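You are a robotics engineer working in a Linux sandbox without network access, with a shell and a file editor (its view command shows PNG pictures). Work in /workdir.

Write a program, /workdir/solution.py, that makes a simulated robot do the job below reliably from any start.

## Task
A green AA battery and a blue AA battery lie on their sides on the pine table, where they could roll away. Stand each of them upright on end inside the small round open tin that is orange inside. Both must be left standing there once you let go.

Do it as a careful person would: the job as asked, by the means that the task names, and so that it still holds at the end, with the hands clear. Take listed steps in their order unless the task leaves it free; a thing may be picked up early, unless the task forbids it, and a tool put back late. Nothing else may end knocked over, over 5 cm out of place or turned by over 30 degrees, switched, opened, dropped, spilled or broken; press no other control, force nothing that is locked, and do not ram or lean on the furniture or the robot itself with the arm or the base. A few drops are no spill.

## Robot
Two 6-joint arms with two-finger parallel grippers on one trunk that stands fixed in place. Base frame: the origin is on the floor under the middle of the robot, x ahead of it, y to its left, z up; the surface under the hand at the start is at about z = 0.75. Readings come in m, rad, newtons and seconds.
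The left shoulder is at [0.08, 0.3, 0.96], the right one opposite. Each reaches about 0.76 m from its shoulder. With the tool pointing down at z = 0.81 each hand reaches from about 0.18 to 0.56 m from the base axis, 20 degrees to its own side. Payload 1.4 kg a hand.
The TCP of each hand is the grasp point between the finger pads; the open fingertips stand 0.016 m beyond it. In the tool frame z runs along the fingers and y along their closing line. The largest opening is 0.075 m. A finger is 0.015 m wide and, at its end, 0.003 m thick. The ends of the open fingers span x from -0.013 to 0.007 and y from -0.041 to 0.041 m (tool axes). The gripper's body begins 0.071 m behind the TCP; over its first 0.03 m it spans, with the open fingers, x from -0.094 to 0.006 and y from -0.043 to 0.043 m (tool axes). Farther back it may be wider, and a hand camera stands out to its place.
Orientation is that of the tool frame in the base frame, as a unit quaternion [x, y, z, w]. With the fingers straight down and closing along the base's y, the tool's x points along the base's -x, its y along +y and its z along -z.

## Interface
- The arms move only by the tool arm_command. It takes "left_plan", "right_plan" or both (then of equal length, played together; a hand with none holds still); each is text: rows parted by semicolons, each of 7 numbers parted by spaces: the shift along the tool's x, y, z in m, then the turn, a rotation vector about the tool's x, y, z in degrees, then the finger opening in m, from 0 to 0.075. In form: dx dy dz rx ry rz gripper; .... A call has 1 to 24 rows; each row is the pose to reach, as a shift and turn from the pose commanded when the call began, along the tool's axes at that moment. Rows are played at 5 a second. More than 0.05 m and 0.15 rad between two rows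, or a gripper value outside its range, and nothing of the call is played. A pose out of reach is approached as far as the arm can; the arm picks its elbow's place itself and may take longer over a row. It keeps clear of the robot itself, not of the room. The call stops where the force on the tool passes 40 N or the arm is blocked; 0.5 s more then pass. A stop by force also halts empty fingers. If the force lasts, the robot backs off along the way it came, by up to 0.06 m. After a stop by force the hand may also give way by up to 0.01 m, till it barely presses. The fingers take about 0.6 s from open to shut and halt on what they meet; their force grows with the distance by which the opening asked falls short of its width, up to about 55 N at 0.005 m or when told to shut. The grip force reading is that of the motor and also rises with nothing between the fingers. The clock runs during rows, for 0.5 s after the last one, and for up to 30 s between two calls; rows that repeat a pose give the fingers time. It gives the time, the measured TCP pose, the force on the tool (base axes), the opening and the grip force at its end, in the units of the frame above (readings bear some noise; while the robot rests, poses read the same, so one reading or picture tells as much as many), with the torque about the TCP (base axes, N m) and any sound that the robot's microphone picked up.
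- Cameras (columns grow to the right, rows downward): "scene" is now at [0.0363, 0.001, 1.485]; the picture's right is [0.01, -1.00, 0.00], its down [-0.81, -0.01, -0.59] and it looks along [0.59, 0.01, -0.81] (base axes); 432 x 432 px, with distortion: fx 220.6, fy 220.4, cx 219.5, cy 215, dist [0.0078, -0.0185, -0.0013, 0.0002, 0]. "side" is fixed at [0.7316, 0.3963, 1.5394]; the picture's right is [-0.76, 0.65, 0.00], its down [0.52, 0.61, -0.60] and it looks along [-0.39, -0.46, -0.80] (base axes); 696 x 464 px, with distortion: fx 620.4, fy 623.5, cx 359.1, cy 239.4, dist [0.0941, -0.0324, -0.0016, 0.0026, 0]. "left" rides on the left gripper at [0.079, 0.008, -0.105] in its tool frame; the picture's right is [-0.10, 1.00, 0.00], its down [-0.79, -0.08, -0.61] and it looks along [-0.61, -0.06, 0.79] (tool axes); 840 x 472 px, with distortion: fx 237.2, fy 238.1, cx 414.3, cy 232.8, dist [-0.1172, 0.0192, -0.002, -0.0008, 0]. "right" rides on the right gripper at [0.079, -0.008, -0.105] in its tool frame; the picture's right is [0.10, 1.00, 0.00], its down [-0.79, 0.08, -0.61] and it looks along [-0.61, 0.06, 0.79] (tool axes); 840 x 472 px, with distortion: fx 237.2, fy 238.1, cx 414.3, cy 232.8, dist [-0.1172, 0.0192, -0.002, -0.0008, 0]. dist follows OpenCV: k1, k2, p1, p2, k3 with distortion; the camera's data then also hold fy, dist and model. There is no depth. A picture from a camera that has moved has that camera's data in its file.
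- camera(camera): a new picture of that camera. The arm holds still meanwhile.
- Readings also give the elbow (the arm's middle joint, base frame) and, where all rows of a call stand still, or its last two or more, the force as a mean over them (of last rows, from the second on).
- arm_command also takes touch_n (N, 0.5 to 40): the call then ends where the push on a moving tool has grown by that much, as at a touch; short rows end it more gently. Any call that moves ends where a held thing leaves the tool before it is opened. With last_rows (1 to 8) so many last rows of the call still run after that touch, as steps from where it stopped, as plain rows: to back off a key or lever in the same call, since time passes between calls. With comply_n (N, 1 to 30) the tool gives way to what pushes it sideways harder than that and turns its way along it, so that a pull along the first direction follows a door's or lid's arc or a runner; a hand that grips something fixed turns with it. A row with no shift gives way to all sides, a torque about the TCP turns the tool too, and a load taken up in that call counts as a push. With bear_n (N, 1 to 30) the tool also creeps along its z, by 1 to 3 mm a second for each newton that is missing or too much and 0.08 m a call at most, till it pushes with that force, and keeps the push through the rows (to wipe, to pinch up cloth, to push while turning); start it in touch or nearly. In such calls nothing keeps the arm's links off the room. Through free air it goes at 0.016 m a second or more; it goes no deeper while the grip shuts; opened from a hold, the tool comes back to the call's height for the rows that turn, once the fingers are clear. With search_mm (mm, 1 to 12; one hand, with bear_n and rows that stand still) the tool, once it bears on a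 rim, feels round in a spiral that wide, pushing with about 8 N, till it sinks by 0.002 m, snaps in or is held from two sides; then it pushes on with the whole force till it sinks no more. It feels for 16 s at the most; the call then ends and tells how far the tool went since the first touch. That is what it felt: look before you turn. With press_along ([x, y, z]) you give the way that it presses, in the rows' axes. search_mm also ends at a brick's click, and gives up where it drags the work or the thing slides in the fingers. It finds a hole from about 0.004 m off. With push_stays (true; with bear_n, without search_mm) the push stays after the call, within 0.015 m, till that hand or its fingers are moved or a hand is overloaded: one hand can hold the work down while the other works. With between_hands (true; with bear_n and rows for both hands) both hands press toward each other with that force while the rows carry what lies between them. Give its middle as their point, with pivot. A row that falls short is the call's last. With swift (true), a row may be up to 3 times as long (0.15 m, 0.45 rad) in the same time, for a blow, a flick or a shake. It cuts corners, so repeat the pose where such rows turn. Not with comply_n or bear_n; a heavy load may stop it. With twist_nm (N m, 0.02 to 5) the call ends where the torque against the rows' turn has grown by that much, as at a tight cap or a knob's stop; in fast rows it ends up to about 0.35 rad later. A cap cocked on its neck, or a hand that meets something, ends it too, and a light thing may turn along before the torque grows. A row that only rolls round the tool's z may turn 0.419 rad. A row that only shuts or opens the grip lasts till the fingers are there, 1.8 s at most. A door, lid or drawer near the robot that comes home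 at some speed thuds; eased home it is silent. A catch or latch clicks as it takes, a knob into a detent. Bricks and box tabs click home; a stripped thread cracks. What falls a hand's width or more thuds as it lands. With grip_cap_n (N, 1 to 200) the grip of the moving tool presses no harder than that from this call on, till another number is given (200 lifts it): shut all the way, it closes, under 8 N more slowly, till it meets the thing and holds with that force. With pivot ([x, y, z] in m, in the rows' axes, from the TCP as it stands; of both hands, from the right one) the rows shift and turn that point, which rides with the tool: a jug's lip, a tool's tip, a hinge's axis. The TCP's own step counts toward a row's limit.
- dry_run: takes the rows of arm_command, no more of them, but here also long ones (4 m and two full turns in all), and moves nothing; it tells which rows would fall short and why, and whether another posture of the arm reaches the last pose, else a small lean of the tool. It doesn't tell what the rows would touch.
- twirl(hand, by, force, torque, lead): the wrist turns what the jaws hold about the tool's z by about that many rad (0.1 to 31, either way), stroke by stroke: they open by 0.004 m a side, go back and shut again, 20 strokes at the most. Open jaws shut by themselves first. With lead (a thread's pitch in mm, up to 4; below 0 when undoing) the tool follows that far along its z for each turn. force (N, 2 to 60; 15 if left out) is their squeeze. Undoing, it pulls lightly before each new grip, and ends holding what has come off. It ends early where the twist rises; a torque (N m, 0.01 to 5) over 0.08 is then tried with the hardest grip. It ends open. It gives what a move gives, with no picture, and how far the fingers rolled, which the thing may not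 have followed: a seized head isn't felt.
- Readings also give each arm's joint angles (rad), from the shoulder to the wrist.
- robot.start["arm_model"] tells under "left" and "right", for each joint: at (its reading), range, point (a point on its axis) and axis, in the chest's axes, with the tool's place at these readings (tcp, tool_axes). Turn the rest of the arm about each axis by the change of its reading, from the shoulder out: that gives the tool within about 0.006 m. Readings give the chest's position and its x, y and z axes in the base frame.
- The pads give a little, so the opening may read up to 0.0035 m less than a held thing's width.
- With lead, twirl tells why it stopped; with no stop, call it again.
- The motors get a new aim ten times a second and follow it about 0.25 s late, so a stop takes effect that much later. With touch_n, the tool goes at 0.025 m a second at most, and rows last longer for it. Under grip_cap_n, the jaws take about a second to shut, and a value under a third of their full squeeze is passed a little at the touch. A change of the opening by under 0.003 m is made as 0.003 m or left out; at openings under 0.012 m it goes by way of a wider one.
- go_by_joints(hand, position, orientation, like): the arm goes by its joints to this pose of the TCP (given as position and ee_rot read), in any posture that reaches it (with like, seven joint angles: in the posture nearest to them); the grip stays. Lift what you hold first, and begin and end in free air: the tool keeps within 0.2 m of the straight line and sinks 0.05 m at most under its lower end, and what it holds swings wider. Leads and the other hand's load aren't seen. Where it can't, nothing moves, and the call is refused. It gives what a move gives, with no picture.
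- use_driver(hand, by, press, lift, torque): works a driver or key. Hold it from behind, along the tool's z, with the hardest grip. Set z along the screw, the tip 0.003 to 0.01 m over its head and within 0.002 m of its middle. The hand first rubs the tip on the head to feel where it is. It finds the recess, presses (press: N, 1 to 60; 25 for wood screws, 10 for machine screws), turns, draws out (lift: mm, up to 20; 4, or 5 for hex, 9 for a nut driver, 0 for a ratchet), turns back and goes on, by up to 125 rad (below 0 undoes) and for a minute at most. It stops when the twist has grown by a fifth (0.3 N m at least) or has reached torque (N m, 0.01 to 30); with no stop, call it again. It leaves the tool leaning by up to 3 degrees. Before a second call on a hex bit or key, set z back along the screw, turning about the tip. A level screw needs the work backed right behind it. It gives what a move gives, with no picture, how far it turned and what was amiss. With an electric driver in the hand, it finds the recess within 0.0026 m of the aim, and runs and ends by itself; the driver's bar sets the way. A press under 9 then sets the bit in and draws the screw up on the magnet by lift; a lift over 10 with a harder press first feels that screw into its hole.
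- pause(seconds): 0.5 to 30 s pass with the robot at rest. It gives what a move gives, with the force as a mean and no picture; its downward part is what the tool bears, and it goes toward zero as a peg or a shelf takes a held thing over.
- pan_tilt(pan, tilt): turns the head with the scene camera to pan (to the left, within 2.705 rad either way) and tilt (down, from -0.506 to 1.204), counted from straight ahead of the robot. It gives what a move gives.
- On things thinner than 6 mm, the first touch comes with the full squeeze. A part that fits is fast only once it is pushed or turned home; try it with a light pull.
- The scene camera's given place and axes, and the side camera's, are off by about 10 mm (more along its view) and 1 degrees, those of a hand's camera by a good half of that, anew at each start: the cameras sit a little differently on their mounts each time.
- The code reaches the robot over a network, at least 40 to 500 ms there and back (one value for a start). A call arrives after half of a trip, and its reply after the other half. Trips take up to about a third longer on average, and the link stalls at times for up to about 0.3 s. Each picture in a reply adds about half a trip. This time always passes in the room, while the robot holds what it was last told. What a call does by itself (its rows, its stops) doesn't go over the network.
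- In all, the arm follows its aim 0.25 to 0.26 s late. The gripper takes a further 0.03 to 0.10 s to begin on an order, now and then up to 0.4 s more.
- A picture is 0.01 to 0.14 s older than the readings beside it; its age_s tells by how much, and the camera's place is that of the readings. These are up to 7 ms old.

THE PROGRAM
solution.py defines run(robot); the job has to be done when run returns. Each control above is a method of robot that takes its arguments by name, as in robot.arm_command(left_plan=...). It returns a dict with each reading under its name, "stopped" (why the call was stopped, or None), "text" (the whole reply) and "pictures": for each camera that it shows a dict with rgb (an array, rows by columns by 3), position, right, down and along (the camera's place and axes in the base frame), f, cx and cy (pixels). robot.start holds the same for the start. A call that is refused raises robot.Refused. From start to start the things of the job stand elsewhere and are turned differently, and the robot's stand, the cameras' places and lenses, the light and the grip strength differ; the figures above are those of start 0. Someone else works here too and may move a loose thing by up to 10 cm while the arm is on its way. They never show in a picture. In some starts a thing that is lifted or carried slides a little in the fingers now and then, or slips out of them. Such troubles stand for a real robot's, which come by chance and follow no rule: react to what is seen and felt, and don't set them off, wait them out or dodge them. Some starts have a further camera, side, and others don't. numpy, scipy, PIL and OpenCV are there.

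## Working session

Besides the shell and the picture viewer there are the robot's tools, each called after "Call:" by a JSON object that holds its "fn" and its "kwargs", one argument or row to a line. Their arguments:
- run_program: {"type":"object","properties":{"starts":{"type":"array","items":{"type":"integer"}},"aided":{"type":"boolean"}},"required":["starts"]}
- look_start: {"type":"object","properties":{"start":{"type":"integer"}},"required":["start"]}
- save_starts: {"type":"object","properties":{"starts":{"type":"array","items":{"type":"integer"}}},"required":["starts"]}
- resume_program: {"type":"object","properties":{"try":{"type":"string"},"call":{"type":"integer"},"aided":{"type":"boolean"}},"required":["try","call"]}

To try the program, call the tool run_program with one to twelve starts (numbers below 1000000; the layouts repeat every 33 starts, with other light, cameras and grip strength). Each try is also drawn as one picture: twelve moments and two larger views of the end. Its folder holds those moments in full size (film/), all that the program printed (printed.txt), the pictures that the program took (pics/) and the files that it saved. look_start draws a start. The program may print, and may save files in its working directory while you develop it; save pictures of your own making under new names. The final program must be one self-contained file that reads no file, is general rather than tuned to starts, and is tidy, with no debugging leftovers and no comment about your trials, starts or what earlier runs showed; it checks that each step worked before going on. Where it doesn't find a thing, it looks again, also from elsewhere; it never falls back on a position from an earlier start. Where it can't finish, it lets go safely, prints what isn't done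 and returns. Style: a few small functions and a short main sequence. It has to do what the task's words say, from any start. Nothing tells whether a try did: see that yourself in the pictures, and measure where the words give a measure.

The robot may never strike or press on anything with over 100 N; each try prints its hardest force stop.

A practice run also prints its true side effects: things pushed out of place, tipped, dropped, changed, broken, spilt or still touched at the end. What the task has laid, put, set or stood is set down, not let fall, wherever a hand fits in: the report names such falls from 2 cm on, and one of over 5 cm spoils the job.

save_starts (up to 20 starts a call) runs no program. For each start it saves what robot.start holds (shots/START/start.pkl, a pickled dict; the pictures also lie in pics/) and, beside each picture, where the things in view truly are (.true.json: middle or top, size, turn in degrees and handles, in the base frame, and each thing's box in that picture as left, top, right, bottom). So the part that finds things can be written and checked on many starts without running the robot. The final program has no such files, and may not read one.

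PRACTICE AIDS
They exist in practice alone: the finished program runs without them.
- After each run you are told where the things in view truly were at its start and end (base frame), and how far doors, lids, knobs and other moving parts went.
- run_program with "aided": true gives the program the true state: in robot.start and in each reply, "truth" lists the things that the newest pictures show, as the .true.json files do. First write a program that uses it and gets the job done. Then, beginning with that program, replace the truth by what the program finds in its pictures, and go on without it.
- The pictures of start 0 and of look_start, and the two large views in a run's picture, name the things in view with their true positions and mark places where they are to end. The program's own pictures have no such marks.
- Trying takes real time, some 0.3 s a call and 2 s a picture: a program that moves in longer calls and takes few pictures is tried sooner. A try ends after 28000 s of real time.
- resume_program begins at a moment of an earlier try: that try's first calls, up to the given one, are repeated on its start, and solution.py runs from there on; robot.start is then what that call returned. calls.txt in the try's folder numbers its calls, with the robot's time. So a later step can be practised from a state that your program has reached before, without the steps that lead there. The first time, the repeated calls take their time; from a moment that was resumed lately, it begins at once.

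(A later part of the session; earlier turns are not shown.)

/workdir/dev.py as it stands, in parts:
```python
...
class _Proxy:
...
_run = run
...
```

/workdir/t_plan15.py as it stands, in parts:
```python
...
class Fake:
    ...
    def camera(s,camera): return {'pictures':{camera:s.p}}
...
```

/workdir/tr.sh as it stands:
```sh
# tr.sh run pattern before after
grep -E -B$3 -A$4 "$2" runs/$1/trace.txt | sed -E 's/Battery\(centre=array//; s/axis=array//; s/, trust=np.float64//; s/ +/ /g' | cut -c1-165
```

Call:
{"fn": "run_program", "kwargs": {
  "starts": [26,25,22,32,9,0,1,2,4,5,13,3],
  "aided": true
}}

```text
start 26: the program ran to its end; ended at 143 s after 161 calls; force stops 0; side effects: none; picture: runs/016_start26/film.png
truly, at the start (base frame, m): rechargeable aa battery middle [0.339, 0.149, 0.757], turned 8.0 degrees; round pick tin middle [0.57, -0.045, 0.84], turned 0.0 degrees; rechargeable aa battery middle [0.621, -0.188, 0.757], turned 25.0 degrees; lid middle [0.59, -0.045, 0.82], turned 0.0 degrees; tin of toffees middle [0.59, -0.045, 0.788], turned 0.0 degrees; eraser middle [0.7, 0.175, 0.756], turned 0.0 degrees; pick tin lid middle [0.75, -0.225, 0.753], turned 0.0 degrees
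truly, at the end (base frame, m): rechargeable aa battery middle [0.588, -0.047, 0.858], turned 129.0 degrees; round pick tin middle [0.57, -0.045, 0.84], turned 0.0 degrees; rechargeable aa battery middle [0.554, -0.044, 0.858], turned -24.0 degrees
Setback: the fingers missed the blue battery
The green battery stands in the tin.
The blue battery stands in the tin.

start 25: the program ran to its end; ended at 119 s after 140 calls; force stops 0; side effects: none; picture: runs/016_start25/film.png
truly, at the start (base frame, m): rechargeable aa battery middle [0.467, 0.103, 0.757], turned -174.0 degrees; round pick tin middle [0.57, -0.155, 0.84], turned 0.0 degrees; rechargeable aa battery middle [0.399, -0.441, 0.757], turned 101.0 degrees; lid middle [0.59, -0.155, 0.82], turned 0.0 degrees; tin of toffees middle [0.59, -0.155, 0.788], turned 0.0 degrees; pick tin lid middle [0.75, -0.335, 0.753], turned 0.0 degrees; eraser middle [0.7, 0.065, 0.756], turned 0.0 degrees
truly, at the end (base frame, m): rechargeable aa battery middle [0.59, -0.162, 0.858], turned 135.0 degrees; round pick tin middle [0.57, -0.155, 0.84], turned 0.0 degrees; rechargeable aa battery middle [0.558, -0.151, 0.858], turned -152.0 degrees
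The green battery stands in the tin.
The blue battery stands in the tin.

start 22: the program ran to its end; ended at 124 s after 130 calls; force stops 0; side effects: none; picture: runs/016_start22/film.png
truly, at the start (base frame, m): rechargeable aa battery middle [0.568, 0.16, 0.757], turned -22.0 degrees; round pick tin middle [0.52, -0.021, 0.84], turned 0.0 degrees; rechargeable aa battery middle [0.413, -0.267, 0.757], turned 139.0 degrees; eraser middle [0.65, 0.199, 0.756], turned 0.0 degrees; lid middle [0.54, -0.021, 0.82], turned 0.0 degrees; tin of toffees middle [0.54, -0.021, 0.788], turned 0.0 degrees; pick tin lid middle [0.7, -0.201, 0.753], turned 0.0 degrees
truly, at the end (base frame, m): rechargeable aa battery middle [0.538, -0.018, 0.858], turned 122.0 degrees; round pick tin middle [0.52, -0.021, 0.84], turned 0.0 degrees; rechargeable aa battery middle [0.507, -0.021, 0.858], turned -176.0 degrees
The green battery stands in the tin.
The blue battery stands in the tin.

start 32: the program ran to its end; ended at 175 s after 185 calls; force stops 0; side effects: none; picture: runs/016_start32/film.png
truly, at the start (base frame, m): rechargeable aa battery middle [0.472, -0.038, 0.757], turned 4.0 degrees; round pick tin middle [0.52, -0.232, 0.84], turned 0.0 degrees; rechargeable aa battery middle [0.465, -0.391, 0.757], turned 77.0 degrees; lid middle [0.54, -0.232, 0.82], turned 0.0 degrees; tin of toffees middle [0.54, -0.232, 0.788], turned 0.0 degrees; pick tin lid middle [0.7, -0.412, 0.753], turned 0.0 degrees; eraser middle [0.65, -0.012, 0.756], turned 0.0 degrees
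truly, at the end (base frame, m): rechargeable aa battery middle [0.534, -0.242, 0.858], turned 107.0 degrees; round pick tin middle [0.52, -0.232, 0.84], turned 0.0 degrees; rechargeable aa battery middle [0.512, -0.223, 0.858], turned -68.0 degrees
Setback: stopped in row 1 (right hand): the held thing left the tool; the commanded pose is now the measured one
The green battery stands in the tin.
The blue battery stands in the tin.

start 9: the program ran to its end; ended at 201 s after 226 calls; force stops 0; side effects: none; picture: runs/016_start9/film.png
truly, at the start (base frame, m): rechargeable aa battery middle [0.343, 0.314, 0.757], turned -13.0 degrees; round pick tin middle [0.52, 0.163, 0.84], turned 0.0 degrees; rechargeable aa battery middle [0.557, -0.026, 0.757], turned -95.0 degrees; lid middle [0.54, 0.163, 0.82], turned 0.0 degrees; tin of toffees middle [0.54, 0.163, 0.788], turned 0.0 degrees; eraser middle [0.65, 0.383, 0.756], turned 0.0 degrees; pick tin lid middle [0.7, -0.017, 0.753], turned 0.0 degrees
truly, at the end (base frame, m): rechargeable aa battery middle [0.538, 0.168, 0.858], turned -108.0 degrees; round pick tin middle [0.52, 0.163, 0.84], turned 0.0 degrees; rechargeable aa battery middle [0.509, 0.163, 0.858], turned 165.0 degrees
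Setback: stopped (left hand): the held thing left the tool; the commanded pose is now the measured one
The green battery stands in the tin.
The blue battery stands in the tin.

start 0: the program ran to its end; ended at 160 s after 133 calls; force stops 0; side effects: none; picture: runs/016_start0/film.png
truly, at the start (base frame, m): rechargeable aa battery middle [0.468, 0.178, 0.757], turned 43.0 degrees; round pick tin middle [0.624, 0.03, 0.84], turned 0.0 degrees; rechargeable aa battery middle [0.578, -0.149, 0.757], turned 85.0 degrees; lid middle [0.644, 0.03, 0.82], turned 0.0 degrees; eraser middle [0.754, 0.25, 0.756], turned 0.0 degrees; tin of toffees middle [0.644, 0.03, 0.788], turned 0.0 degrees
truly, at the end (base frame, m): rechargeable aa battery middle [0.641, 0.032, 0.858], turned 121.0 degrees; round pick tin middle [0.624, 0.03, 0.84], turned 0.0 degrees; rechargeable aa battery middle [0.613, 0.034, 0.858], turned 169.0 degrees
The green battery stands in the tin.
The blue battery stands in the tin.

start 1: the program ran to its end; ended at 92 s after 104 calls; force stops 0; side effects: none; picture: runs/016_start1/film.png
truly, at the start (base frame, m): rechargeable aa battery middle [0.456, 0.312, 0.757], turned -45.0 degrees; round pick tin middle [0.52, 0.073, 0.84], turned 0.0 degrees; rechargeable aa battery middle [0.515, -0.135, 0.757], turned -97.0 degrees; lid middle [0.54, 0.073, 0.82], turned 0.0 degrees; eraser middle [0.65, 0.293, 0.756], turned 0.0 degrees; tin of toffees middle [0.54, 0.073, 0.788], turned 0.0 degrees; pick tin lid middle [0.7, -0.107, 0.753], turned 0.0 degrees
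truly, at the end (base frame, m): rechargeable aa battery middle [0.535, 0.077, 0.858], turned 131.0 degrees; round pick tin middle [0.52, 0.073, 0.84], turned 0.0 degrees; rechargeable aa battery middle [0.507, 0.076, 0.858], turned -171.0 degrees
The green battery stands in the tin.
The blue battery stands in the tin.

start 2: the program ran to its end; ended at 108 s after 123 calls; force stops 0; side effects: none; picture: runs/016_start2/film.png
truly, at the start (base frame, m): rechargeable aa battery middle [0.359, 0.169, 0.757], turned -112.0 degrees; round pick tin middle [0.52, -0.099, 0.84], turned 0.0 degrees; rechargeable aa battery middle [0.309, -0.358, 0.757], turned -29.0 degrees; lid middle [0.54, -0.099, 0.82], turned 0.0 degrees; tin of toffees middle [0.54, -0.099, 0.788], turned 0.0 degrees; pick tin lid middle [0.7, -0.279, 0.753], turned 0.0 degrees; eraser middle [0.65, 0.121, 0.756], turned 0.0 degrees
truly, at the end (base frame, m): rechargeable aa battery middle [0.539, -0.104, 0.858], turned 54.0 degrees; round pick tin middle [0.52, -0.099, 0.84], turned 0.0 degrees; rechargeable aa battery middle [0.505, -0.097, 0.858], turned -156.0 degrees
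Setback: the green battery is not where it was
The green battery stands in the tin.
The blue battery stands in the tin.

start 4: the program ran to its end; ended at 94 s after 110 calls; force stops 0; side effects: none; picture: runs/016_start4/film.png
truly, at the start (base frame, m): rechargeable aa battery middle [0.389, -0.06, 0.757], turned 131.0 degrees; round pick tin middle [0.47, -0.213, 0.84], turned 0.0 degrees; rechargeable aa battery middle [0.274, -0.319, 0.757], turned 91.0 degrees; lid middle [0.49, -0.213, 0.82], turned 0.0 degrees; tin of toffees middle [0.49, -0.213, 0.788], turned 0.0 degrees; pick tin lid middle [0.65, -0.393, 0.753], turned 0.0 degrees; eraser middle [0.6, 0.007, 0.756], turned 0.0 degrees
truly, at the end (base frame, m): rechargeable aa battery middle [0.492, -0.216, 0.858], turned 120.0 degrees; round pick tin middle [0.47, -0.213, 0.84], turned 0.0 degrees; rechargeable aa battery middle [0.463, -0.204, 0.858], turned -174.0 degrees
The green battery stands in the tin.
The blue battery stands in the tin.

start 5: the program ran to its end; ended at 108 s after 111 calls; force stops 0; side effects: none; picture: runs/016_start5/film.png
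truly, at the start (base frame, m): rechargeable aa battery middle [0.406, 0.129, 0.757], turned 79.0 degrees; round pick tin middle [0.52, -0.15, 0.84], turned 0.0 degrees; rechargeable aa battery middle [0.366, -0.446, 0.757], turned 88.0 degrees; lid middle [0.54, -0.15, 0.82], turned 0.0 degrees; tin of toffees middle [0.54, -0.15, 0.788], turned 0.0 degrees; pick tin lid middle [0.7, -0.33, 0.753], turned 0.0 degrees; eraser middle [0.65, 0.07, 0.756], turned 0.0 degrees
truly, at the end (base frame, m): rechargeable aa battery middle [0.538, -0.158, 0.858], turned -157.0 degrees; round pick tin middle [0.52, -0.15, 0.84], turned 0.0 degrees; rechargeable aa battery middle [0.506, -0.147, 0.858], turned -146.0 degrees
Setback: the green battery is not where it was
The green battery stands in the tin.
The blue battery stands in the tin.

start 13: the program ran to its end; ended at 124 s after 133 calls; force stops 0; side effects: none; picture: runs/016_start13/film.png
truly, at the start (base frame, m): rechargeable aa battery middle [0.498, 0.388, 0.757], turned -11.0 degrees; round pick tin middle [0.52, 0.117, 0.84], turned 0.0 degrees; rechargeable aa battery middle [0.425, -0.162, 0.757], turned 125.0 degrees; lid middle [0.54, 0.117, 0.82], turned 0.0 degrees; tin of toffees middle [0.54, 0.117, 0.788], turned 0.0 degrees; eraser middle [0.65, 0.337, 0.756], turned 0.0 degrees; pick tin lid middle [0.7, -0.063, 0.753], turned 0.0 degrees
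truly, at the end (base frame, m): rechargeable aa battery middle [0.538, 0.122, 0.858], turned 137.0 degrees; round pick tin middle [0.52, 0.117, 0.84], turned 0.0 degrees; rechargeable aa battery middle [0.506, 0.119, 0.858], turned -174.0 degrees
The green battery stands in the tin.
The blue battery stands in the tin.

start 3: the program ran to its end; ended at 178 s after 170 calls; force stops 0; side effects: none; picture: runs/016_start3/film.png
truly, at the start (base frame, m): rechargeable aa battery middle [0.455, 0.209, 0.757], turned 3.0 degrees; round pick tin middle [0.541, -0.02, 0.84], turned 0.0 degrees; rechargeable aa battery middle [0.537, -0.246, 0.757], turned -153.0 degrees; eraser middle [0.671, 0.2, 0.756], turned 0.0 degrees; lid middle [0.561, -0.02, 0.82], turned 0.0 degrees; tin of toffees middle [0.561, -0.02, 0.788], turned 0.0 degrees; pick tin lid middle [0.721, -0.2, 0.753], turned 0.0 degrees
truly, at the end (base frame, m): rechargeable aa battery middle [0.557, -0.02, 0.858], turned 113.0 degrees; round pick tin middle [0.541, -0.02, 0.84], turned 0.0 degrees; rechargeable aa battery middle [0.532, -0.017, 0.858], turned -139.0 degrees
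Setback: the green battery is not where it was
The green battery stands in the tin.
The blue battery stands in the tin.
```

```bash
cd /workdir && for s in 2 5 3; do echo "== $s"; sh tr.sh 016_start$s "not where" 14 1; done; echo == 26; sh tr.sh 016_start26 "missed" 32 2
```

```text
== 2
plan left (25, 0, 0, 0.008) None
 #11 l t12.2 [0.1356 0.5081 0.9895] lag [ 0.4 1.4 -0.5] [0.1 0.3 0.2] F[0.2, 0.7, 0.2] w0.038 
travel left 0.05
 #12 l t13.4 [0.2521 0.4683 0.9984] lag [-1.2 -0.5 0.1] [ 0.1 -0.3 0.3] F[-4.0, -2.5, -2.5] w0.038 
 #13 l t14.6 [0.349 0.3477 0.8899] lag [ 3.5 -1.1 3.4] [-0.6 -1.4 0.4] F[2.4, -0.2, 1.2] w0.038 
 #14 l t15.8 [0.3512 0.1697 0.8369] lag [ 1.4 -3.9 2.7] [-1.4 -0.4 0.3] F[0.0, -0.9, 2.5] w0.038 
 #15 pic left [[0.359, 0.169, 0.757] y-112.0 t0] [[0.309, -0.358, 0.757] y-29.0 t0]
seen ([0.3542, 0.1733, 0.7609]), ([-0.3204, -0.9473, 0. ]), trust=np.float32(0.63474345), score=np.float32(1.5978103)) -0.1021
 #16 l t16.9 [0.3423 0.169 0.8162] lag [-0.2 0. 1. ] [-0.5 0.4 0. ] F[-1.2, 2.5, 0.6] w0.038 
 #17 pic left [[0.363, 0.166, 0.757] y-112.0 t19] [[0.309, -0.358, 0.757] y-29.0 t0]
seen ([0.3536, 0.172 , 0.7598]), ([-0.355 , -0.9349, 0. ]), trust=np.float32(0.94931436), score=np.float32(1.4661117)) -0.1185
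 #18 l t18.1 [0.3455 0.1595 0.798 ] lag [ 0.4 -1.1 2.1] [-0.8 -0.3 0.3] F[-1.2, 1.0, 2.1] w0.038 
 #19 pic left [[0.427, 0.116, 0.757] y-116.0 t73] [[0.309, -0.358, 0.757] y-29.0 t0]
seen ([0.3099, 0.1778, 0.7568]), ([-0.3435, -0.9392, 0. ]), trust=np.float32(1.1533113), score=np.float32(0.45419812)) -0.1016
PRINT Setback: the green battery is not where it was
 #20 l t19.9 [0.3419 0.1636 0.8468] lag [-3.6 4.1 -6.2] [0.1 0.8 0.1] F[1.6, -0.1, -2.4] w0.038 
== 5
 #8 r t10.2 [ 0.1361 -0.5094 0.99 ] lag [ 0.7 -2.8 0. ] [-0.2 0.1 -0.2] F[1.6, -2.0, 0.5] w0.075 
 #10 pic scene [[0.406, 0.129, 0.757] y79.0 t0] [[0.366, -0.446, 0.757] y88.0 t0]
scene [ 0.54 -0.145 0.829] [ 0.525 -0.1486 0.829 ] [ 0.9999 -0.0137 0. ] 0.784 380
battery green ([0.413 , 0.1313, 0.7571]), ([0.2489, 0.9685, 0. ]), trust=np.float32(0.19223171), score=np.float32(0.91205895))
plan left (25, 0, 0, 0.008) None
 #11 l t13.1 [0.1355 0.5071 0.9897] lag [ 0.1 0.3 -0.3] [-0.2 0.1 -0.4] F[0.6, 1.0, 0.9] w0.038 
travel left 0.028
 #12 l t14.4 [0.3437 0.4069 0.9175] lag [-1.4 0.6 1.3] [ 0.7 -0.5 -0. ] F[-5.4, -3.5, -0.5] w0.038 
 #13 l t15.6 [0.4126 0.1583 0.8371] lag [ 0.9 -0.9 2.9] [ 0.1 -1. -0.5] F[-6.8, 0.1, 1.2] w0.038 
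 #14 pic left [[0.425, 0.177, 0.757] y79.0 t33] [[0.366, -0.446, 0.757] y88.0 t0]
seen ([0.4269, 0.1769, 0.7588]), ([0.2391, 0.971 , 0. ]), trust=np.float32(0.3221987), score=np.float32(1.3205557)) -0.0247
 #15 l t17.2 [0.4266 0.2014 0.8158] lag [ 0.3 -0.6 2.9] [-0.1 -0.7 -0.2] F[-4.0, -1.0, 1.4] w0.038 
 #16 pic left [[0.434, 0.19, 0.757] y79.0 t65] [[0.366, -0.446, 0.757] y88.0 t0]
seen ([0.4347, 0.1929, 0.7627]), ([0.1992, 0.98 , 0. ]), trust=np.float32(0.65921813), score=np.float32(1.6813196)) -0.0316
PRINT Setback: the green battery is not where it was
 #17 l t19.2 [0.4256 0.2006 0.8654] lag [-1. -0.8 -5.4] [-0.2 0.9 0.1] F[-1.0, -1.2, -2.1] w0.038 
== 3
 #8 r t10.9 [ 0.1362 -0.509 0.9896] lag [ 1.1 -2.2 -0.4] [-0.1 0.3 0.6] F[2.5, -5.2, 2.8] w0.0749 
 #10 pic scene [[0.455, 0.209, 0.757] y3.0 t0] [[0.537, -0.246, 0.757] y-153.0 t0]
scene [ 0.545 -0.02 0.829] [ 0.529 -0.018 0.829] [ 1. -0.006 0. ] 0.8536 323
battery green ([0.4423, 0.208 , 0.7571]), ([0.9997, 0.0238, 0. ]), trust=np.float32(0.270059), score=np.float32(1.0848317))
plan left (15, 0, 0, 0) ([0.39 , 0.15 , 0.7571]), ([0.9953, 0.0972, 0. ]), trust=0.0, score=0.0)
 #11 l t14.2 [0.1358 0.5085 0.9896] lag [ 0.7 1.9 -0.4] [0.1 0.3 0. ] F[1.2, 2.2, 1.4] w0.0381 
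travel left 0.028
 #12 l t15.6 [0.3406 0.4553 0.9419] lag [-2.5 -0.7 1.9] [ 0. 0.1 -0.6] F[-4.2, -2.0, -0.2] w0.0381 
 #13 l t17.0 [0.4423 0.2186 0.8361] lag [-0.7 -1.4 2.8] [ 0.1 -0.4 -0.8] F[-10.2, 0.9, 0.8] w0.0381 
 #14 pic left [[0.455, 0.209, 0.757] y3.0 t0] [[0.537, -0.246, 0.757] y-153.0 t0]
seen ([0.4497, 0.2108, 0.7596]), ([0.9952, 0.0979, 0. ]), trust=np.float32(0.729705), score=np.float32(1.5459063)) -0.2567
 #15 l t18.6 [0.4504 0.2202 0.8172] lag [-2.3 -0.9 4.2] [ 0. -0.3 -0.7] F[-10.9, 2.0, 0.5] w0.0381 
 #16 pic left [[0.433, 0.276, 0.757] y-60.0 t15] [[0.537, -0.246, 0.757] y-153.0 t0]
seen ([0.4439, 0.2386, 0.7591]), ([0.9591, 0.2831, 0. ]), trust=np.float32(0.7398917), score=np.float32(0.35085225)) -0.2685
PRINT Setback: the green battery is not where it was
 #17 l t20.8 [0.4484 0.2204 0.8648] lag [-1.9 0.2 -7.3] [ 0. 0.7 -0.5] F[2.4, -0.8, -1.4] w0.0381 
== 26
 #49 l t44.7 [0.4502 0.4265 0.9509] lag [ 2.9 1. -1.2] [ 0.2 -0.3 -0.3] F[0.7, 0.4, -1.2] w0.031 
 #50 l t46.0 [0.1354 0.5088 0.9894] lag [ 0.2 2.1 -0.6] [ 0.2 0.3 -0.7] F[1.5, 3.0, 2.1] w0.031 
 #52 pic scene [[0.588, -0.047, 0.858] y85.0 t90] [[0.621, -0.188, 0.757] y25.0 t0]
scene [ 0.61 -0.05 0.829] [ 0.5925 -0.05 0.829 ] [0.9999 0.0123 0. ] 0.8594 434
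battery blue ([ 0.6477, -0.1973, 0.7571]), ([0.8805, 0.474 , 0. ]), trust=np.float32(0.12012184), score=np.float32(1.245372))
plan right (-38, 0, 0, 0) ([ 0.48 , -0.24 , 0.7571]), ([ 0.6174, -0.7866, 0. ]), trust=0.0, score=0.0)
 #53 r t48.9 [ 0.1357 -0.5068 0.9895] lag [ 0.5 -0.1 -0.5] [ 0.1 0.1 -0.2] F[-0.2, -0.3, -0.1] w0.038 
travel right 0.028
 #54 r t50.1 [ 0.4266 -0.5161 0.9345] lag [ 1.1 -2.7 8.1] [-1. -1. -0.] F[-3.6, 2.2, 0.5] w0.038 
 #55 r t51.4 [ 0.6449 -0.2052 0.8434] lag [ 1.3 8.6 11.2] [ 0.2 -0.6 0.7] F[-5.0, 0.1, 2.5] w0.038 
 #56 pic right [[0.588, -0.047, 0.858] y85.0 t90] [[0.621, -0.188, 0.757] y25.0 t0]
seen ([ 0.6209, -0.187 , 0.7441]), ([0.926 , 0.3776, 0. ]), trust=np.float32(0.74512315), score=np.float32(1.6465757)) -0.7519
 #57 r t52.8 [ 0.6113 -0.2088 0.7804] lag [-2.8 -1.3 -7.7] [-0.3 0.8 0.5] F[7.9, 0.2, -1.3] w0.038 
 #58 pic right [[0.588, -0.047, 0.858] y85.0 t90] [[0.594, -0.287, 0.757] y-87.0 t176]
seen ([ 0.6452, -0.2221, 0.7491]), ([0.9662, 0.2577, 0. ]), trust=np.float32(0.9359845), score=np.float32(0.48999998)) -0.892
 #59 r t53.9 [ 0.6153 -0.1957 0.7827] lag [-2. -2. -4.3] [0. 0.7 0.2] F[6.1, 1.0, -0.2] w0.038 
 #60 pic right [[0.588, -0.047, 0.858] y85.0 t90] [[0.594, -0.287, 0.757] y-87.0 t176]
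seen ([ 0.6378, -0.2149, 0.7481]), ([0.8987, 0.4387, 0. ]), trust=np.float32(0.8489332), score=np.float32(0.46473196)) -0.8914
 #61 r t54.9 [ 0.6196 -0.191 0.781 ] lag [ 3.8 -0.6 10.5] [ 0.3 -0.9 0.1] F[-4.0, -0.3, 2.3] w0.038 
 #62 r t55.7 [ 0.6182 -0.1914 0.7732] lag [ 2.4 -1. 6.7] [ 0.3 -0.4 0.2] F[0.3, -0.7, 1.1] w0.038 
 #63 r t56.5 [ 0.6164 -0.1913 0.7695] lag [ 3.1 -1.5 7. ] [ 0.3 -0.6 0.2] F[-0.6, -0.6, 2.0] w0.038 
 #64 r t57.3 [ 0.6145 -0.1902 0.7667] lag [ 2.7 -1. 8.2] [ 0.3 -0.6 0.2] F[0.0, -1.0, 0.9] w0.038 
 #65 r t58.1 [ 0.6133 -0.1902 0.7623] lag [ 2.2 -1. 7.8] [ 0.4 -0.4 0.3] F[-0.2, -0.6, 1.0] w0.038 
 #66 r t58.9 [ 0.613 -0.1904 0.7575] lag [ 1.9 -1.2 7. ] [ 0.2 -0.3 0.2] F[3.1, 0.6, 0.7] w0.038 
 #67 r t59.6 [ 0.6132 -0.1905 0.7535] lag [ 2. -1.4 7. ] [ 0.3 -0.4 0.2] F[-4.9, -1.0, 2.6] w0.038 
 #68 r t60.4 [ 0.6132 -0.1904 0.7534] lag [ 2. -1.5 10.9] [ 0.3 -0.4 0.2] F[-2.8, -1.7, 3.1] w0.038 
 #69 r t61.2 [ 0.6133 -0.1904 0.7533] lag [ 2.1 -1.5 14.8] [ 0.3 -0.4 0.2] F[-6.0, -1.4, 5.5] w0.038 
 #70 r t62.0 [ 0.6133 -0.1904 0.7531] lag [ 2.1 -1.5 18.6] [ 0.3 -0.4 0.2] F[-8.1, -2.4, 8.3] w0.038 
 #71 pic right [[0.588, -0.047, 0.858] y85.0 t90] [[0.594, -0.287, 0.757] y-87.0 t176]
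seen ([ 0.6277, -0.2153, 0.7431]), ([0.9649, 0.2627, 0. ]), trust=np.float32(0.74408334), score=np.float32(0.49024978)) -0.9667
 #72 r t63.4 [ 0.6102 -0.1804 0.7523] lag [-1. 8.5 17.8] [1.4 0.2 1.3] F[-6.3, -0.6, 7.5] w0.0 
 #73 r t64.6 [ 0.6158 -0.1914 0.7533] lag [ 4.6 -2.5 18.8] [ 0.2 -0.9 -0.3] F[-4.4, -1.8, 6.4] w0.038 
PRINT Setback: the fingers missed the blue battery
 #74 r t66.7 [ 0.6125 -0.1926 0.7976] lag [ -3.2 -1.2 -10.8] [-0. 0.9 -0.3] F[-2.4, -0.6, -3.0] w0.038 
 #75 r t67.9 [ 0.6149 -0.1929 0.9968] lag [ 2.6 -0.6 -0.4] [ 0.1 -0.4 -0. ] F[-2.5, -0.6, 1.0] w0.038 
```

```bash
cd /workdir && python3 stands.py 'runs/016_*'; cat pic.py
```

```text
016_start0 44 looks 3 swing -1 err [1 -0 -1] bat [13 8 53] [15 9 19] [15 9 18] t 92 89 90 tin [0 0] [0 0] 0.88/0.63 0.09/-0.16
016_start0 125 looks 3 swing 4 err [-1 -1 -1] bat [-16 9 49] [-9 9 19] [-7 9 18] t 93 94 90 tin [0 0] [0 0] 1.07/0.70 0.87/0.66
016_start1 47 looks 3 swing -4 err [-2 0 -2] bat [11 10 54] [13 10 19] [12 10 18] t 87 87 90 tin [0 0] [0 0] 0.89/0.62 0.11/-0.33
016_start1 96 looks 3 swing 1 err [-2 -0 -1] bat [-16 9 49] [-9 10 19] [-8 11 18] t 90 90 90 tin [0 0] [0 0] 1.18/0.70 0.90/0.68
016_start2 69 looks 5 swing -2 err [-1 -0 -1] bat [14 7 32] [15 9 20] [18 8 18] t 91 92 90 tin [0 0] [0 0] 1.09/0.68 0.48/-0.36
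016_start2 114 looks 3 swing 0 err [-1 0 -1] bat [-15 9 51] [-12 9 19] [-12 9 18] t 91 90 90 tin [0 0] [0 0] 1.16/0.70 0.89/0.58
016_start3 68 looks 4 swing 2 err [0 -1 -1] bat [12 8 47] [12 9 18] [13 9 18] t 90 91 90 tin [0 0] [0 0] 0.90/0.49 0.64/-0.39
016_start3 161 looks 5 swing -2 err [-0 0 -0] bat [-14 10 40] [-6 7 19] [-6 7 18] t 89 91 90 tin [0 0] [0 0] 1.16/0.69 0.88/0.70
016_start4 55 looks 3 swing 1 err [-1 -0 -1] bat [10 -10 46] [19 -7 19] [21 -7 18] t 91 92 90 tin [0 0] [0 0] 1.27/0.70 0.42/-0.32
016_start4 102 looks 3 swing -2 err [-1 -0 0] bat [-16 9 46] [-7 10 19] [-5 10 18] t 93 94 90 tin [0 0] [0 0] 1.21/0.70 0.90/0.70
016_start5 57 looks 3 swing 4 err [-1 -0 -1] bat [11 6 50] [16 6 19] [19 7 18] t 92 92 90 tin [0 0] [0 0] 1.15/0.65 0.18/-0.40
016_start5 102 looks 3 swing -0 err [-0 -0 -1] bat [-15 7 54] [-13 7 19] [-12 7 18] t 91 91 90 tin [0 0] [0 0] 1.05/0.69 0.86/0.67
016_start9 142 looks 4 swing 4 err [-1 -1 -1] bat [14 9 49] [16 10 19] [16 10 18] t 89 90 90 tin [0 0] [0 0] 1.12/0.70 0.47/-0.35
016_start9 217 looks 3 swing 3 err [-1 0 -1] bat [-12 8 54] [-10 8 19] [-7 8 18] t 92 91 90 tin [0 0] [0 0] 1.01/0.70 0.99/0.70
016_start13 76 looks 3 swing 4 err [-2 -0 -0] bat [9 9 51] [15 11 18] [15 11 18] t 91 90 90 tin [0 0] [0 0] 1.01/0.62 0.48/-0.32
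016_start13 124 looks 3 swing 4 err [-0 -0 -1] bat [-13 9 53] [-11 10 19] [-9 11 18] t 94 94 90 tin [0 0] [0 0] 1.17/0.70 0.99/0.70
016_start22 73 looks 3 swing 1 err [-0 -0 -1] bat [12 9 56] [14 12 19] [14 12 18] t 91 91 90 tin [0 0] [0 0] 1.01/0.59 0.48/-0.35
016_start22 121 looks 3 swing 2 err [-0 1 -1] bat [-14 8 54] [-12 7 19] [-11 7 18] t 93 93 90 tin [0 0] [0 0] 1.13/0.70 0.80/0.70
016_start25 76 looks 3 swing 3 err [-1 0 -1] bat [13 8 52] [18 8 19] [20 8 18] t 93 93 90 tin [0 0] [0 0] 0.99/0.69 0.43/-0.34
016_start25 131 looks 3 swing -1 err [-0 1 -1] bat [-13 11 54] [-13 7 19] [-10 7 18] t 93 93 90 tin [0 0] [0 0] 0.95/0.70 0.81/0.64
016_start26 42 looks 3 swing -6 err [2 1 -1] bat [15 8 53] [16 7 20] [16 8 18] t 94 91 90 tin [0 0] [0 0] 1.23/0.54 0.46/-0.33
016_start26 152 looks 3 swing -3 err [-2 1 -1] bat [-15 8 52] [-14 8 19] [-14 8 18] t 89 90 90 tin [0 0] [0 0] 1.00/0.67 0.86/0.70
016_start32 92 looks 4 swing 3 err [-0 -0 -1] bat [17 5 50] [15 4 19] [17 5 18] t 92 92 90 tin [0 0] [0 0] 1.13/0.51 0.15/-0.36
016_start32 177 looks 3 swing -0 err [-1 0 -1] bat [-17 10 51] [-8 9 19] [-6 10 18] t 90 90 90 tin [0 0] [0 0] 1.06/0.70 0.87/0.70
# pic.py out cols scale crop run:call[,call..] ...
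import sys,pickle,cv2,numpy as np,glob
from vis import tile
out,cols,sc,crop=sys.argv[1],int(sys.argv[2]),float(sys.argv[3]),sys.argv[4]; ims=[]
for a in sys.argv[5:]:
    run,calls=a.split(':'); L=pickle.load(open(f'runs/{run}/log.pkl','rb'))
    R=[tuple(map(int,(c.split('-')*2)[:2])) for c in calls.split(',')]
    for n,c,p,T,st in L:
        if any(a<=n<=b for a,b in R):
            im=(255*(p['rgb']/255)**.75).astype(np.uint8)[...,::-1]
            if crop!='-': x0,y0,x1,y1=map(int,crop.split(',')); im=im[y0:y1,x0:x1]
            im=cv2.resize(np.ascontiguousarray(im),None,fx=sc,fy=sc,interpolation=cv2.INTER_CUBIC if sc>1 else cv2.INTER_AREA)
            cv2.putText(im,f'{run[9:]} #{n}',(5,18),0,.55,(255,255,255),1); ims.append(im)
tile(ims,cols,out)
```

```bash
cd /workdir && sh tr.sh 016_start32 "PRINT Setback" 6 12; echo; sh tr.sh 016_start9 "PRINT Setback" 6 14; echo; grep -lE "0\.77[4-6]\] y[-0-9.]+ t(89|9[01])" runs/*/trace.txt; cat mk_up.py | head -20
```

```text
seen ([ 0.4656, -0.3995, 0.7573]), ([0.2197, 0.9756, 0. ]), trust=np.float32(1.056503), score=np.float32(1.1120332)) 0.2927
 #122 r t115.9 [ 0.4744 -0.4078 0.766 ] lag [10.3 -6. 17.7] [-0.6 -2.8 -0.2] F[-2.8, 1.2, 4.8] w0.0129 
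 #123 r t117.4 [ 0.4708 -0.4059 0.804 ] lag [-3.6 1.9 -7. ] [ 1. 0.8 -0.3] F[1.2, -1.5, -3.6] w0.0129 
travel right 0.028
 #124 r t118.5 [ 0.3602 -0.3655 0.8107] lag [-0.2 0.6 -2.6] [ 0.4 0.9 -0.2] F[4.1, -1.9, -0.5] w0.0 
 #125 r t119.5 [ 0.3598 -0.3655 0.8103] lag [0. 0. 0.] [0. 0. 0.] F[-0.4, -0.1, -0.2] w0.0 stopped in row 1 (right hand): the held thing left the tool; the commanded
PRINT Setback: stopped in row 1 (right hand): the held thing left the tool; the commanded pose is now the measured one
 #126 r t121.1 [ 0.358 -0.3647 0.8601] lag [-1.8 0.8 -5.2] [ 0.3 0.6 -0.1] F[-0.5, 1.6, -2.8] w0.0 
 #127 r t122.2 [ 0.356 -0.3631 0.9982] lag [-1.8 1.3 -1.5] [-0.3 0.4 0.3] F[-3.3, 2.8, -3.4] w0.0 
 #128 r t123.5 [ 0.1369 -0.509 0.989 ] lag [ 1.8 -2.5 -1. ] [ 0.3 -0.2 -0. ] F[3.0, -2.9, 2.2] w0.0 
 #130 pic scene [[0.534, -0.242, 0.858] y71.0 t90] [[0.359, -0.319, 0.757] y115.0 t103]
scene [ 0.525 -0.24 0.829] [ 0.51 -0.2414 0.829 ] [ 0.9999 -0.0144 0. ] 0.7695 367
battery blue ([ 0.3471, -0.3251, 0.7571]), ([-0.3694, 0.9293, 0. ]), trust=np.float32(0.13166201), score=np.float32(1.2568051))
plan right (25, 0, 0, 0.008) None
 #131 r t126.2 [ 0.1366 -0.5075 0.9896] lag [ 1.5 -1. -0.4] [ 0.1 -0.3 -0. ] F[1.1, -2.3, 0.4] w0.038 
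travel right 0.05
 #132 r t127.6 [ 0.2527 -0.4603 0.9983] lag [-1.3 1.2 -0.6] [-0. -0.3 -0.4] F[-3.4, 0.4, -3.2] w0.038 
 #133 r t128.9 [ 0.3321 -0.3139 0.8565] lag [2.8 1.4 2.3] [ 0.8 -0.9 -0.6] F[0.3, -0.3, 3.1] w0.038 
 #134 r t129.8 [ 0.3308 -0.314 0.8359] lag [1.6 1.3 1.7] [ 0.5 -0.4 -0.7] F[0.2, -0.3, 0.9] w0.038 

 #62 pic left [[0.364, 0.391, 0.757] y-15.0 t0] [[0.557, -0.026, 0.757] y-95.0 t0]
seen ([0.3607, 0.39 , 0.7561]), ([ 0.9751, -0.2219, 0. ]), trust=np.float32(1.6867752), score=np.float32(1.2470497)) -0.0692
 #63 l t55.0 [0.379 0.3864 0.7645] lag [ 0.8 2.2 15.6] [ 0.3 0.2 -0.2] F[-3.4, 0.0, 5.5] w0.0129 
 #64 l t56.4 [0.3786 0.3867 0.805 ] lag [-0.4 0.3 -4.5] [0.1 0.5 0. ] F[7.0, 1.2, -3.0] w0.0143 
travel left 0.05
 #65 l t57.1 [0.379 0.3872 0.8056] lag [0. 0. 0.] [0. 0. 0.] F[-0.7, 0.2, 0.1] w0.0 stopped (left hand): the held thing left the tool; the commanded pose is now the 
PRINT Setback: stopped (left hand): the held thing left the tool; the commanded pose is now the measured one
 #66 l t58.7 [0.3749 0.3871 0.8529] lag [-4.1 -0.1 -7.7] [-0.1 1.3 0.1] F[-4.5, -0.9, -1.8] w0.0 
 #67 l t59.8 [0.3683 0.387 0.9867] lag [ 0.6 -0.1 2.3] [-0.2 -0.7 0.4] F[-3.1, 0.3, 0.4] w0.0 
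 #68 l t61.3 [0.1352 0.5088 0.9896] lag [-0.1 2. -0.4] [ 0.2 0.5 -0.4] F[1.3, 0.8, 0.1] w0.0 
 #70 pic scene [[0.362, 0.333, 0.757] y-17.0 t98] [[0.557, -0.026, 0.757] y-95.0 t0]
scene [0.535 0.175 0.829] [0.515 0.1736 0.829 ] [0.9998 0.0189 0. ] 0.7703 303
battery green ([0.3544, 0.3402, 0.7571]), ([ 0.9696, -0.2447, 0. ]), trust=np.float32(0.3224346), score=np.float32(1.2691218))
plan left (15, 0, 0, 0) ([0.36 , 0.42 , 0.7571]), ([ 0.9898, -0.1428, 0. ]), trust=0.0, score=0.0)
 #71 l t64.1 [0.135 0.5083 0.9892] lag [-0.3 1.5 -0.8] [ 0.2 0.5 -0.2] F[2.0, 2.0, 1.9] w0.0381 
travel left 0.08
 #72 l t65.3 [0.2656 0.4716 0.9808] lag [-0.4 -1.1 0.7] [ 0.2 -0.6 0.3] F[-5.8, -4.2, -2.5] w0.0381 
 #73 l t66.4 [0.3538 0.3463 0.8772] lag [ 3.1 -1.1 3.8] [-0.1 -1. 0.4] F[-5.6, -1.3, 0.5] w0.0381 
 #74 l t67.3 [0.3527 0.3465 0.8366] lag [ 2. -1. 3.2] [-0.3 -0.5 0.1] F[1.4, 0.3, 1.7] w0.0381 
 #75 pic left [[0.362, 0.333, 0.757] y-17.0 t98] [[0.557, -0.026, 0.757] y-95.0 t0]
seen ([0.3588, 0.3339, 0.7627]), ([ 0.967 , -0.2548, 0. ]), trust=np.float32(0.62189096), score=np.float32(1.5248221)) -0.2667

runs/012_start14/trace.txt
exec(open('core.py').read())
import re,sys,glob,pickle
def log(*a,**k): pass
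out=[]
for d in sorted(sum([glob.glob(g) for g in sys.argv[1:]],[])):
    L={n:(c,p,T,st) for n,c,p,T,st in pickle.load(open(d+'/log.pkl','rb'))}
    txt=open(d+'/trace.txt').read()
    for m in re.finditer(r'#(\d+) pic .*\n(?:mount.*\n)?tin .*\nupright',txt):
        n=int(m[1]); c,p,T,st=L[n]; pos,ax,w,mo=st[c]; v=View({'pictures':{c:p}},c); v.eye=v.eye+ax@mo
        tin=[t for t in T if t['name']=='round pick tin']
        if not tin: continue
        tin=np.r_[tin[0]['centre'][:2],LID_TOP]; sc=re.findall(r'\nscene \[(.*?)\] \[(.*?)\]',txt[:m.start()])[-1]
        off=np.array(sc[0].split(),float)-np.array(sc[1].split(),float)
        f=fit_tin(v,tin,tin+off); B=[t for t in T if 'batt' in t['name']]
        k=sum(abs(t['centre'][2]-.858)<.003 for t in B)
        if f: out.append((d[5:],n,c,p,ax@mo,f,k))
pickle.dump(out,open('up.pkl','wb')); print(len(out))
```

View /workdir/runs/016_start9/film.png

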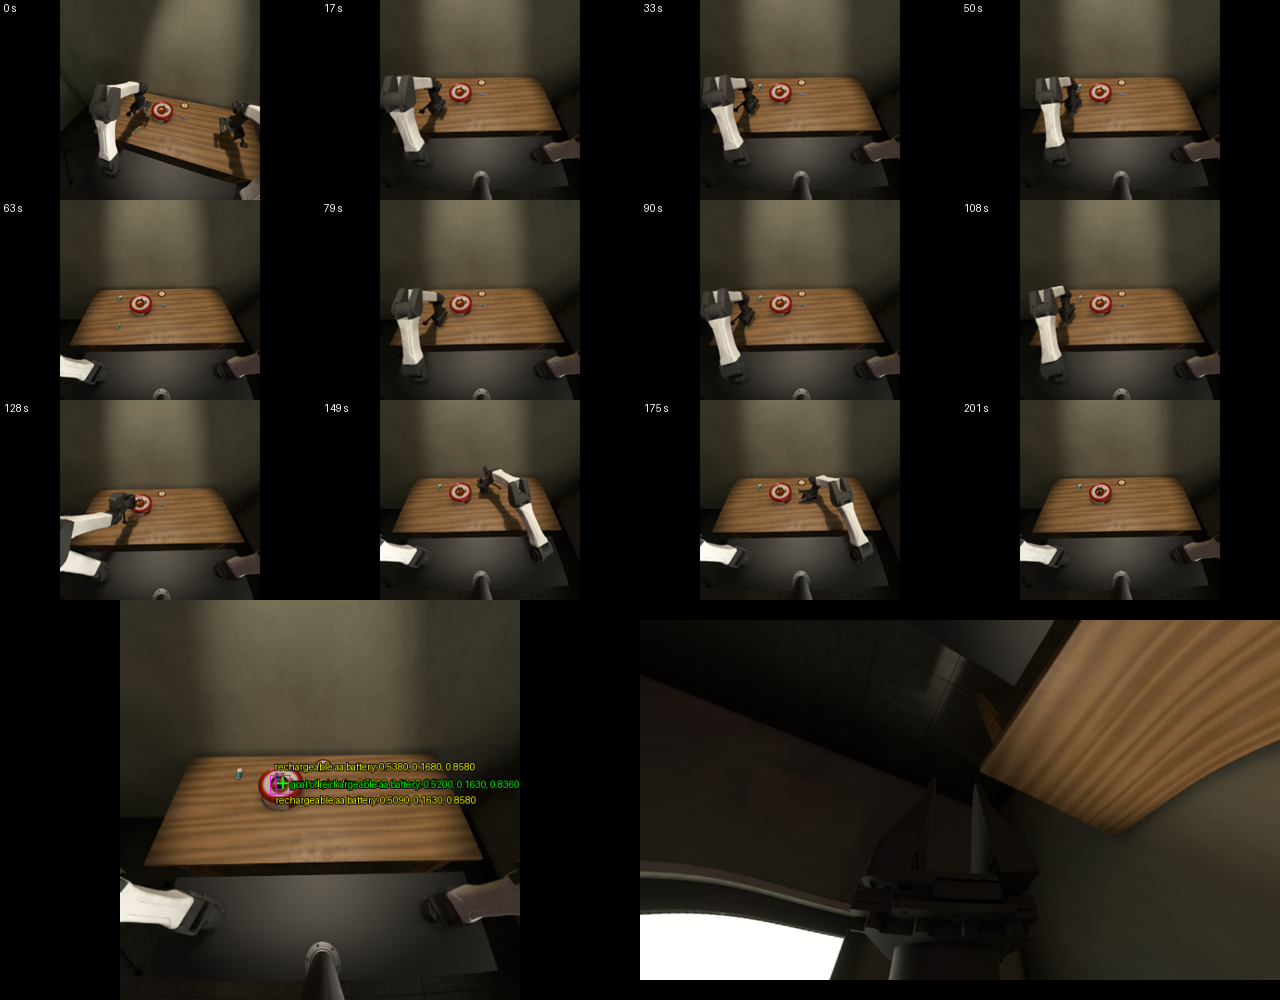

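```bash
cd /workdir && grep -E "^plan|PRINT|^swing|^over|^battery" runs/016_start9/trace.txt | sed -E 's/Battery\(centre=array//; s/axis=array//; s/, trust=.*//; s/ +/ /g' | cut -c1-150; for f in runs/016_*/trace.txt; do echo $f $(grep -c "^plan" $f); done; grep -nE "0\.77[4-6]\] y[-0-9.]+ t(89|9[01])" runs/012_start14/trace.txt | head -3; sh tr.sh 012_start14 "left the tool" 12 8 | head -60
```

```text
battery green ([0.3348, 0.3221, 0.7571]), ([ 0.9769, -0.2138, 0. ])
plan left (15, 0, 0, 0) ([0.36 , 0.39 , 0.7571]), ([ 0.9731, -0.2303, 0. ])
plan left (25, 0, 0, 0.008) None
PRINT Setback: stopped (left hand): the held thing left the tool; the commanded pose is now the measured one
battery green ([0.3544, 0.3402, 0.7571]), ([ 0.9696, -0.2447, 0. ])
plan left (15, 0, 0, 0) ([0.36 , 0.42 , 0.7571]), ([ 0.9898, -0.1428, 0. ])
plan left (25, 0, 0, 0.008) None
swing 5.8044
over [-3.7311 -4.3875 0.1372] 0.0595 [ 0.0603 -0.0292 0.0023] 0.96544147 [ 0.0351 -0.0011 0.0281]
swing 4.204
over [0.1108 0.0116 0.0013] 0.0361 [ 0.0202 -0.0017 0.0004] 0.97589135 [ 0.0355 -0.0009 0.0281]
swing 3.3272
over [ 0.4205 0.678 -0.0231] 0.034 [ 0.0052 0.0029 -0. ] 1.002938 [ 0.0353 -0.0011 0.0282]
swing 4.3427
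over [ 0.3009 -0.0949 0.0087] 0.0316 [ 0.0001 -0.0003 0. ] 0.9966283 [ 0.0353 -0.0011 0.0281]
battery blue ([ 0.5544, -0.0085, 0.7571]), ([-0.0474, -0.9989, 0. ])
plan right (-38, 0, 180, 0) ([0.48 , 0. , 0.7571]), ([ 0.3508, -0.9365, 0. ])
plan right (25, 0, 0, 0.008) None
swing 2.6874
over [ 2.1283 0.4361 -0.0498] 0.0764 [ 0.0526 0.0322 -0.0008] 1.1113148 [0.0356 0. 0.0288]
swing 2.3128
over [ 1.0259 0.2703 -0.0257] 0.032 [ 0.0162 0.0128 -0.0002] 1.1339595 [ 0.0354 -0.0002 0.0297]
swing 2.9929
over [-0.3657 0.2392 0.0167] 0.036 [ 0.0023 0.0018 -0. ] 1.0969152 [ 0.0355 -0.0003 0.0287]
PRINT The green battery stands in the tin.
PRINT The blue battery stands in the tin.
runs/016_start0/trace.txt 3
runs/016_start1/trace.txt 2
runs/016_start13/trace.txt 3
runs/016_start2/trace.txt 3
runs/016_start22/trace.txt 3
runs/016_start25/trace.txt 3
runs/016_start26/trace.txt 4
runs/016_start3/trace.txt 5
runs/016_start32/trace.txt 4
runs/016_start4/trace.txt 2
runs/016_start5/trace.txt 3
runs/016_start9/trace.txt 6
105:  #71 pic scene [[0.509, 0.077, 0.775] y-80.0 t90] [[0.488, -0.454, 0.757] y6.0 t0]
109:  #73 pic scene [[0.509, 0.077, 0.775] y-80.0 t90] [[0.488, -0.454, 0.757] y6.0 t0]
113:  #75 pic scene [[0.509, 0.077, 0.775] y-80.0 t90] [[0.488, -0.454, 0.757] y6.0 t0]
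 #57 l t50.0 [0.4693 0.1361 0.7775] lag [1.5 2.3 4.2] [-0.1 -0.2 -0.1] F[-0.9, 1.7, 1.8] w0.038 
 #58 l t50.9 [0.4691 0.1358 0.7739] lag [1.3 2. 4.6] [-0.1 -0.2 -0.1] F[-4.7, 4.2, 1.7] w0.038 
 #59 l t51.7 [0.4683 0.1348 0.7687] lag [0.5 1. 3.4] [ 0. 0. -0.1] F[-3.8, 3.5, 2.0] w0.038 
 #60 l t52.5 [0.4691 0.1342 0.7669] lag [1.3 0.4 5.6] [-0.2 -0.3 -0.2] F[-1.5, 1.2, 2.9] w0.038 
 #61 l t53.3 [0.4694 0.134 0.7668] lag [1.6 0.2 9.5] [-0.2 -0.4 -0. ] F[1.6, -0.9, 1.6] w0.038 
 #62 l t54.1 [0.4691 0.1345 0.7669] lag [1.3 0.7 5.6] [-0. -0.3 -0.1] F[-4.2, 4.3, 3.1] w0.038 
 #63 pic left [[0.48, 0.158, 0.757] y-108.0 t0] [[0.488, -0.454, 0.757] y6.0 t0]
white -0.2769699 0.0415
seen ([0.4708, 0.1528, 0.7604]), ([-0.252 , -0.9677, 0. ])(1.3110806228321394))
 #64 l t55.3 [0.4696 0.1344 0.7667] lag [1.8 0.6 5.4] [-0. -0.3 -0.1] F[-4.2, 3.0, 2.4] w0.013 
 #65 l t56.5 [0.4674 0.1367 0.8034] lag [-2.2 2.3 -8.3] [ 0.7 0.7 -0.1] F[-0.8, 0.9, -1.6] w0.013 
travel left 1.0 0.02
 #66 l t58.1 [0.4981 0.1159 1.0066] lag [0. 0. 0.] [0. 0. 0.] F[1.1, -0.3, 0.8] w0.0 stopped (left hand): the held thing left the tool; the commanded pose is now the
PRINT Setback: stopped (left hand): the held thing left the tool; the commanded pose is now the measured one
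 #67 l t58.9 [0.4983 0.1163 1.0066] lag [ 0.6 0.7 -0.3] [0.2 0.1 0. ] F[0.4, -0.6, 0.2] w0.0 
 #68 l t60.3 [0.3743 0.4605 1.0072] lag [ 2.4 1.2 -1.1] [ 0.3 0.1 -0.2] F[8.0, 2.3, 3.4] w0.0 
 #69 l t61.8 [0.1356 0.5089 0.9897] lag [ 0.7 2.3 -0.3] [ 0.2 0.4 -0.5] F[2.6, 4.2, 2.2] w0.0 
 #71 pic scene [[0.509, 0.077, 0.775] y-80.0 t90] [[0.488, -0.454, 0.757] y6.0 t0]
scene [ 0.565 -0.14 0.829] [ 0.55 -0.1433 0.829 ] [ 1. -0.0069 0. ] 0.8138 384
battery green None
PRINT Setback: the green battery is not in view
 #73 pic scene [[0.509, 0.077, 0.775] y-80.0 t90] [[0.488, -0.454, 0.757] y6.0 t0]
```

```bash
cd /workdir && cat > mkres.py <<'EOF'
import pickle,sys
st=pickle.load(open(f'shots/{sys.argv[1]}/start.pkl','rb'))
keep={k:st[k] for k in ('arm_model','chest position')}
src=open('core.py').read()+open('dev.py').read()+f'''
from numpy import array
_KEEP={keep!r}
def run(robot):
    p=_Proxy(robot)
    row="0 0 0 0 0 0 0.075"
    r=dict(robot.arm_command(left_plan=row,right_plan=row))
    r["pictures"]={{c:robot.camera(camera=c)["pictures"][c] for c in ("left","right")}}
    p.start={{**_KEEP,**r}}
    try: _run(p)
    finally: pickle.dump(_PICS, open("log.pkl", "wb"))
'''
open('solution.py','w').write(src)
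EOF
python3 mkres.py 14; sed -n 66,73p runs/012_start14/calls.txt | cut -c1-120
```

```text
66 58.1 s go_by_joints
67 58.9 s go_by_joints
68 60.3 s go_by_joints
69 61.8 s go_by_joints
70 62.9 s pan_tilt
71 63.0 s camera
72 64.2 s pan_tilt
73 64.3 s camera
```

Call:
{"fn": "resume_program", "kwargs": {
  "try": "012_start14",
  "call": 69,
  "aided": true
}}

```text
start 14: the program ran to its end; ended at 348 s after 290 calls; force stops 0; side effects: cell was dropped, not set down; picture: runs/017_start14/film.png
truly, at the start (base frame, m): rechargeable aa battery middle [0.526, 0.153, 0.757], turned -49.0 degrees; round pick tin middle [0.52, -0.135, 0.84], turned 0.0 degrees; rechargeable aa battery middle [0.488, -0.454, 0.757], turned 6.0 degrees; lid middle [0.54, -0.135, 0.82], turned 0.0 degrees; tin of toffees middle [0.54, -0.135, 0.788], turned 0.0 degrees; pick tin lid middle [0.7, -0.315, 0.753], turned 0.0 degrees; eraser middle [0.65, 0.085, 0.756], turned 0.0 degrees
truly, at the end (base frame, m): rechargeable aa battery middle [0.509, 0.077, 0.775], turned -80.0 degrees; round pick tin middle [0.52, -0.135, 0.84], turned 0.0 degrees; rechargeable aa battery middle [0.539, -0.135, 0.858], turned 84.0 degrees
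Setback: the green battery is not where it was
Setback: the green battery is not where it was
Setback: the green battery is not where it was
Setback: the green battery is not where it was
Setback: the green battery is not where it was
Setback: the green battery is not where it was
Setback: the green battery is not where it was
Setback: the green battery is not where it was
Not done: the green battery is not seen standing in the tin.
The blue battery stands in the tin.
```

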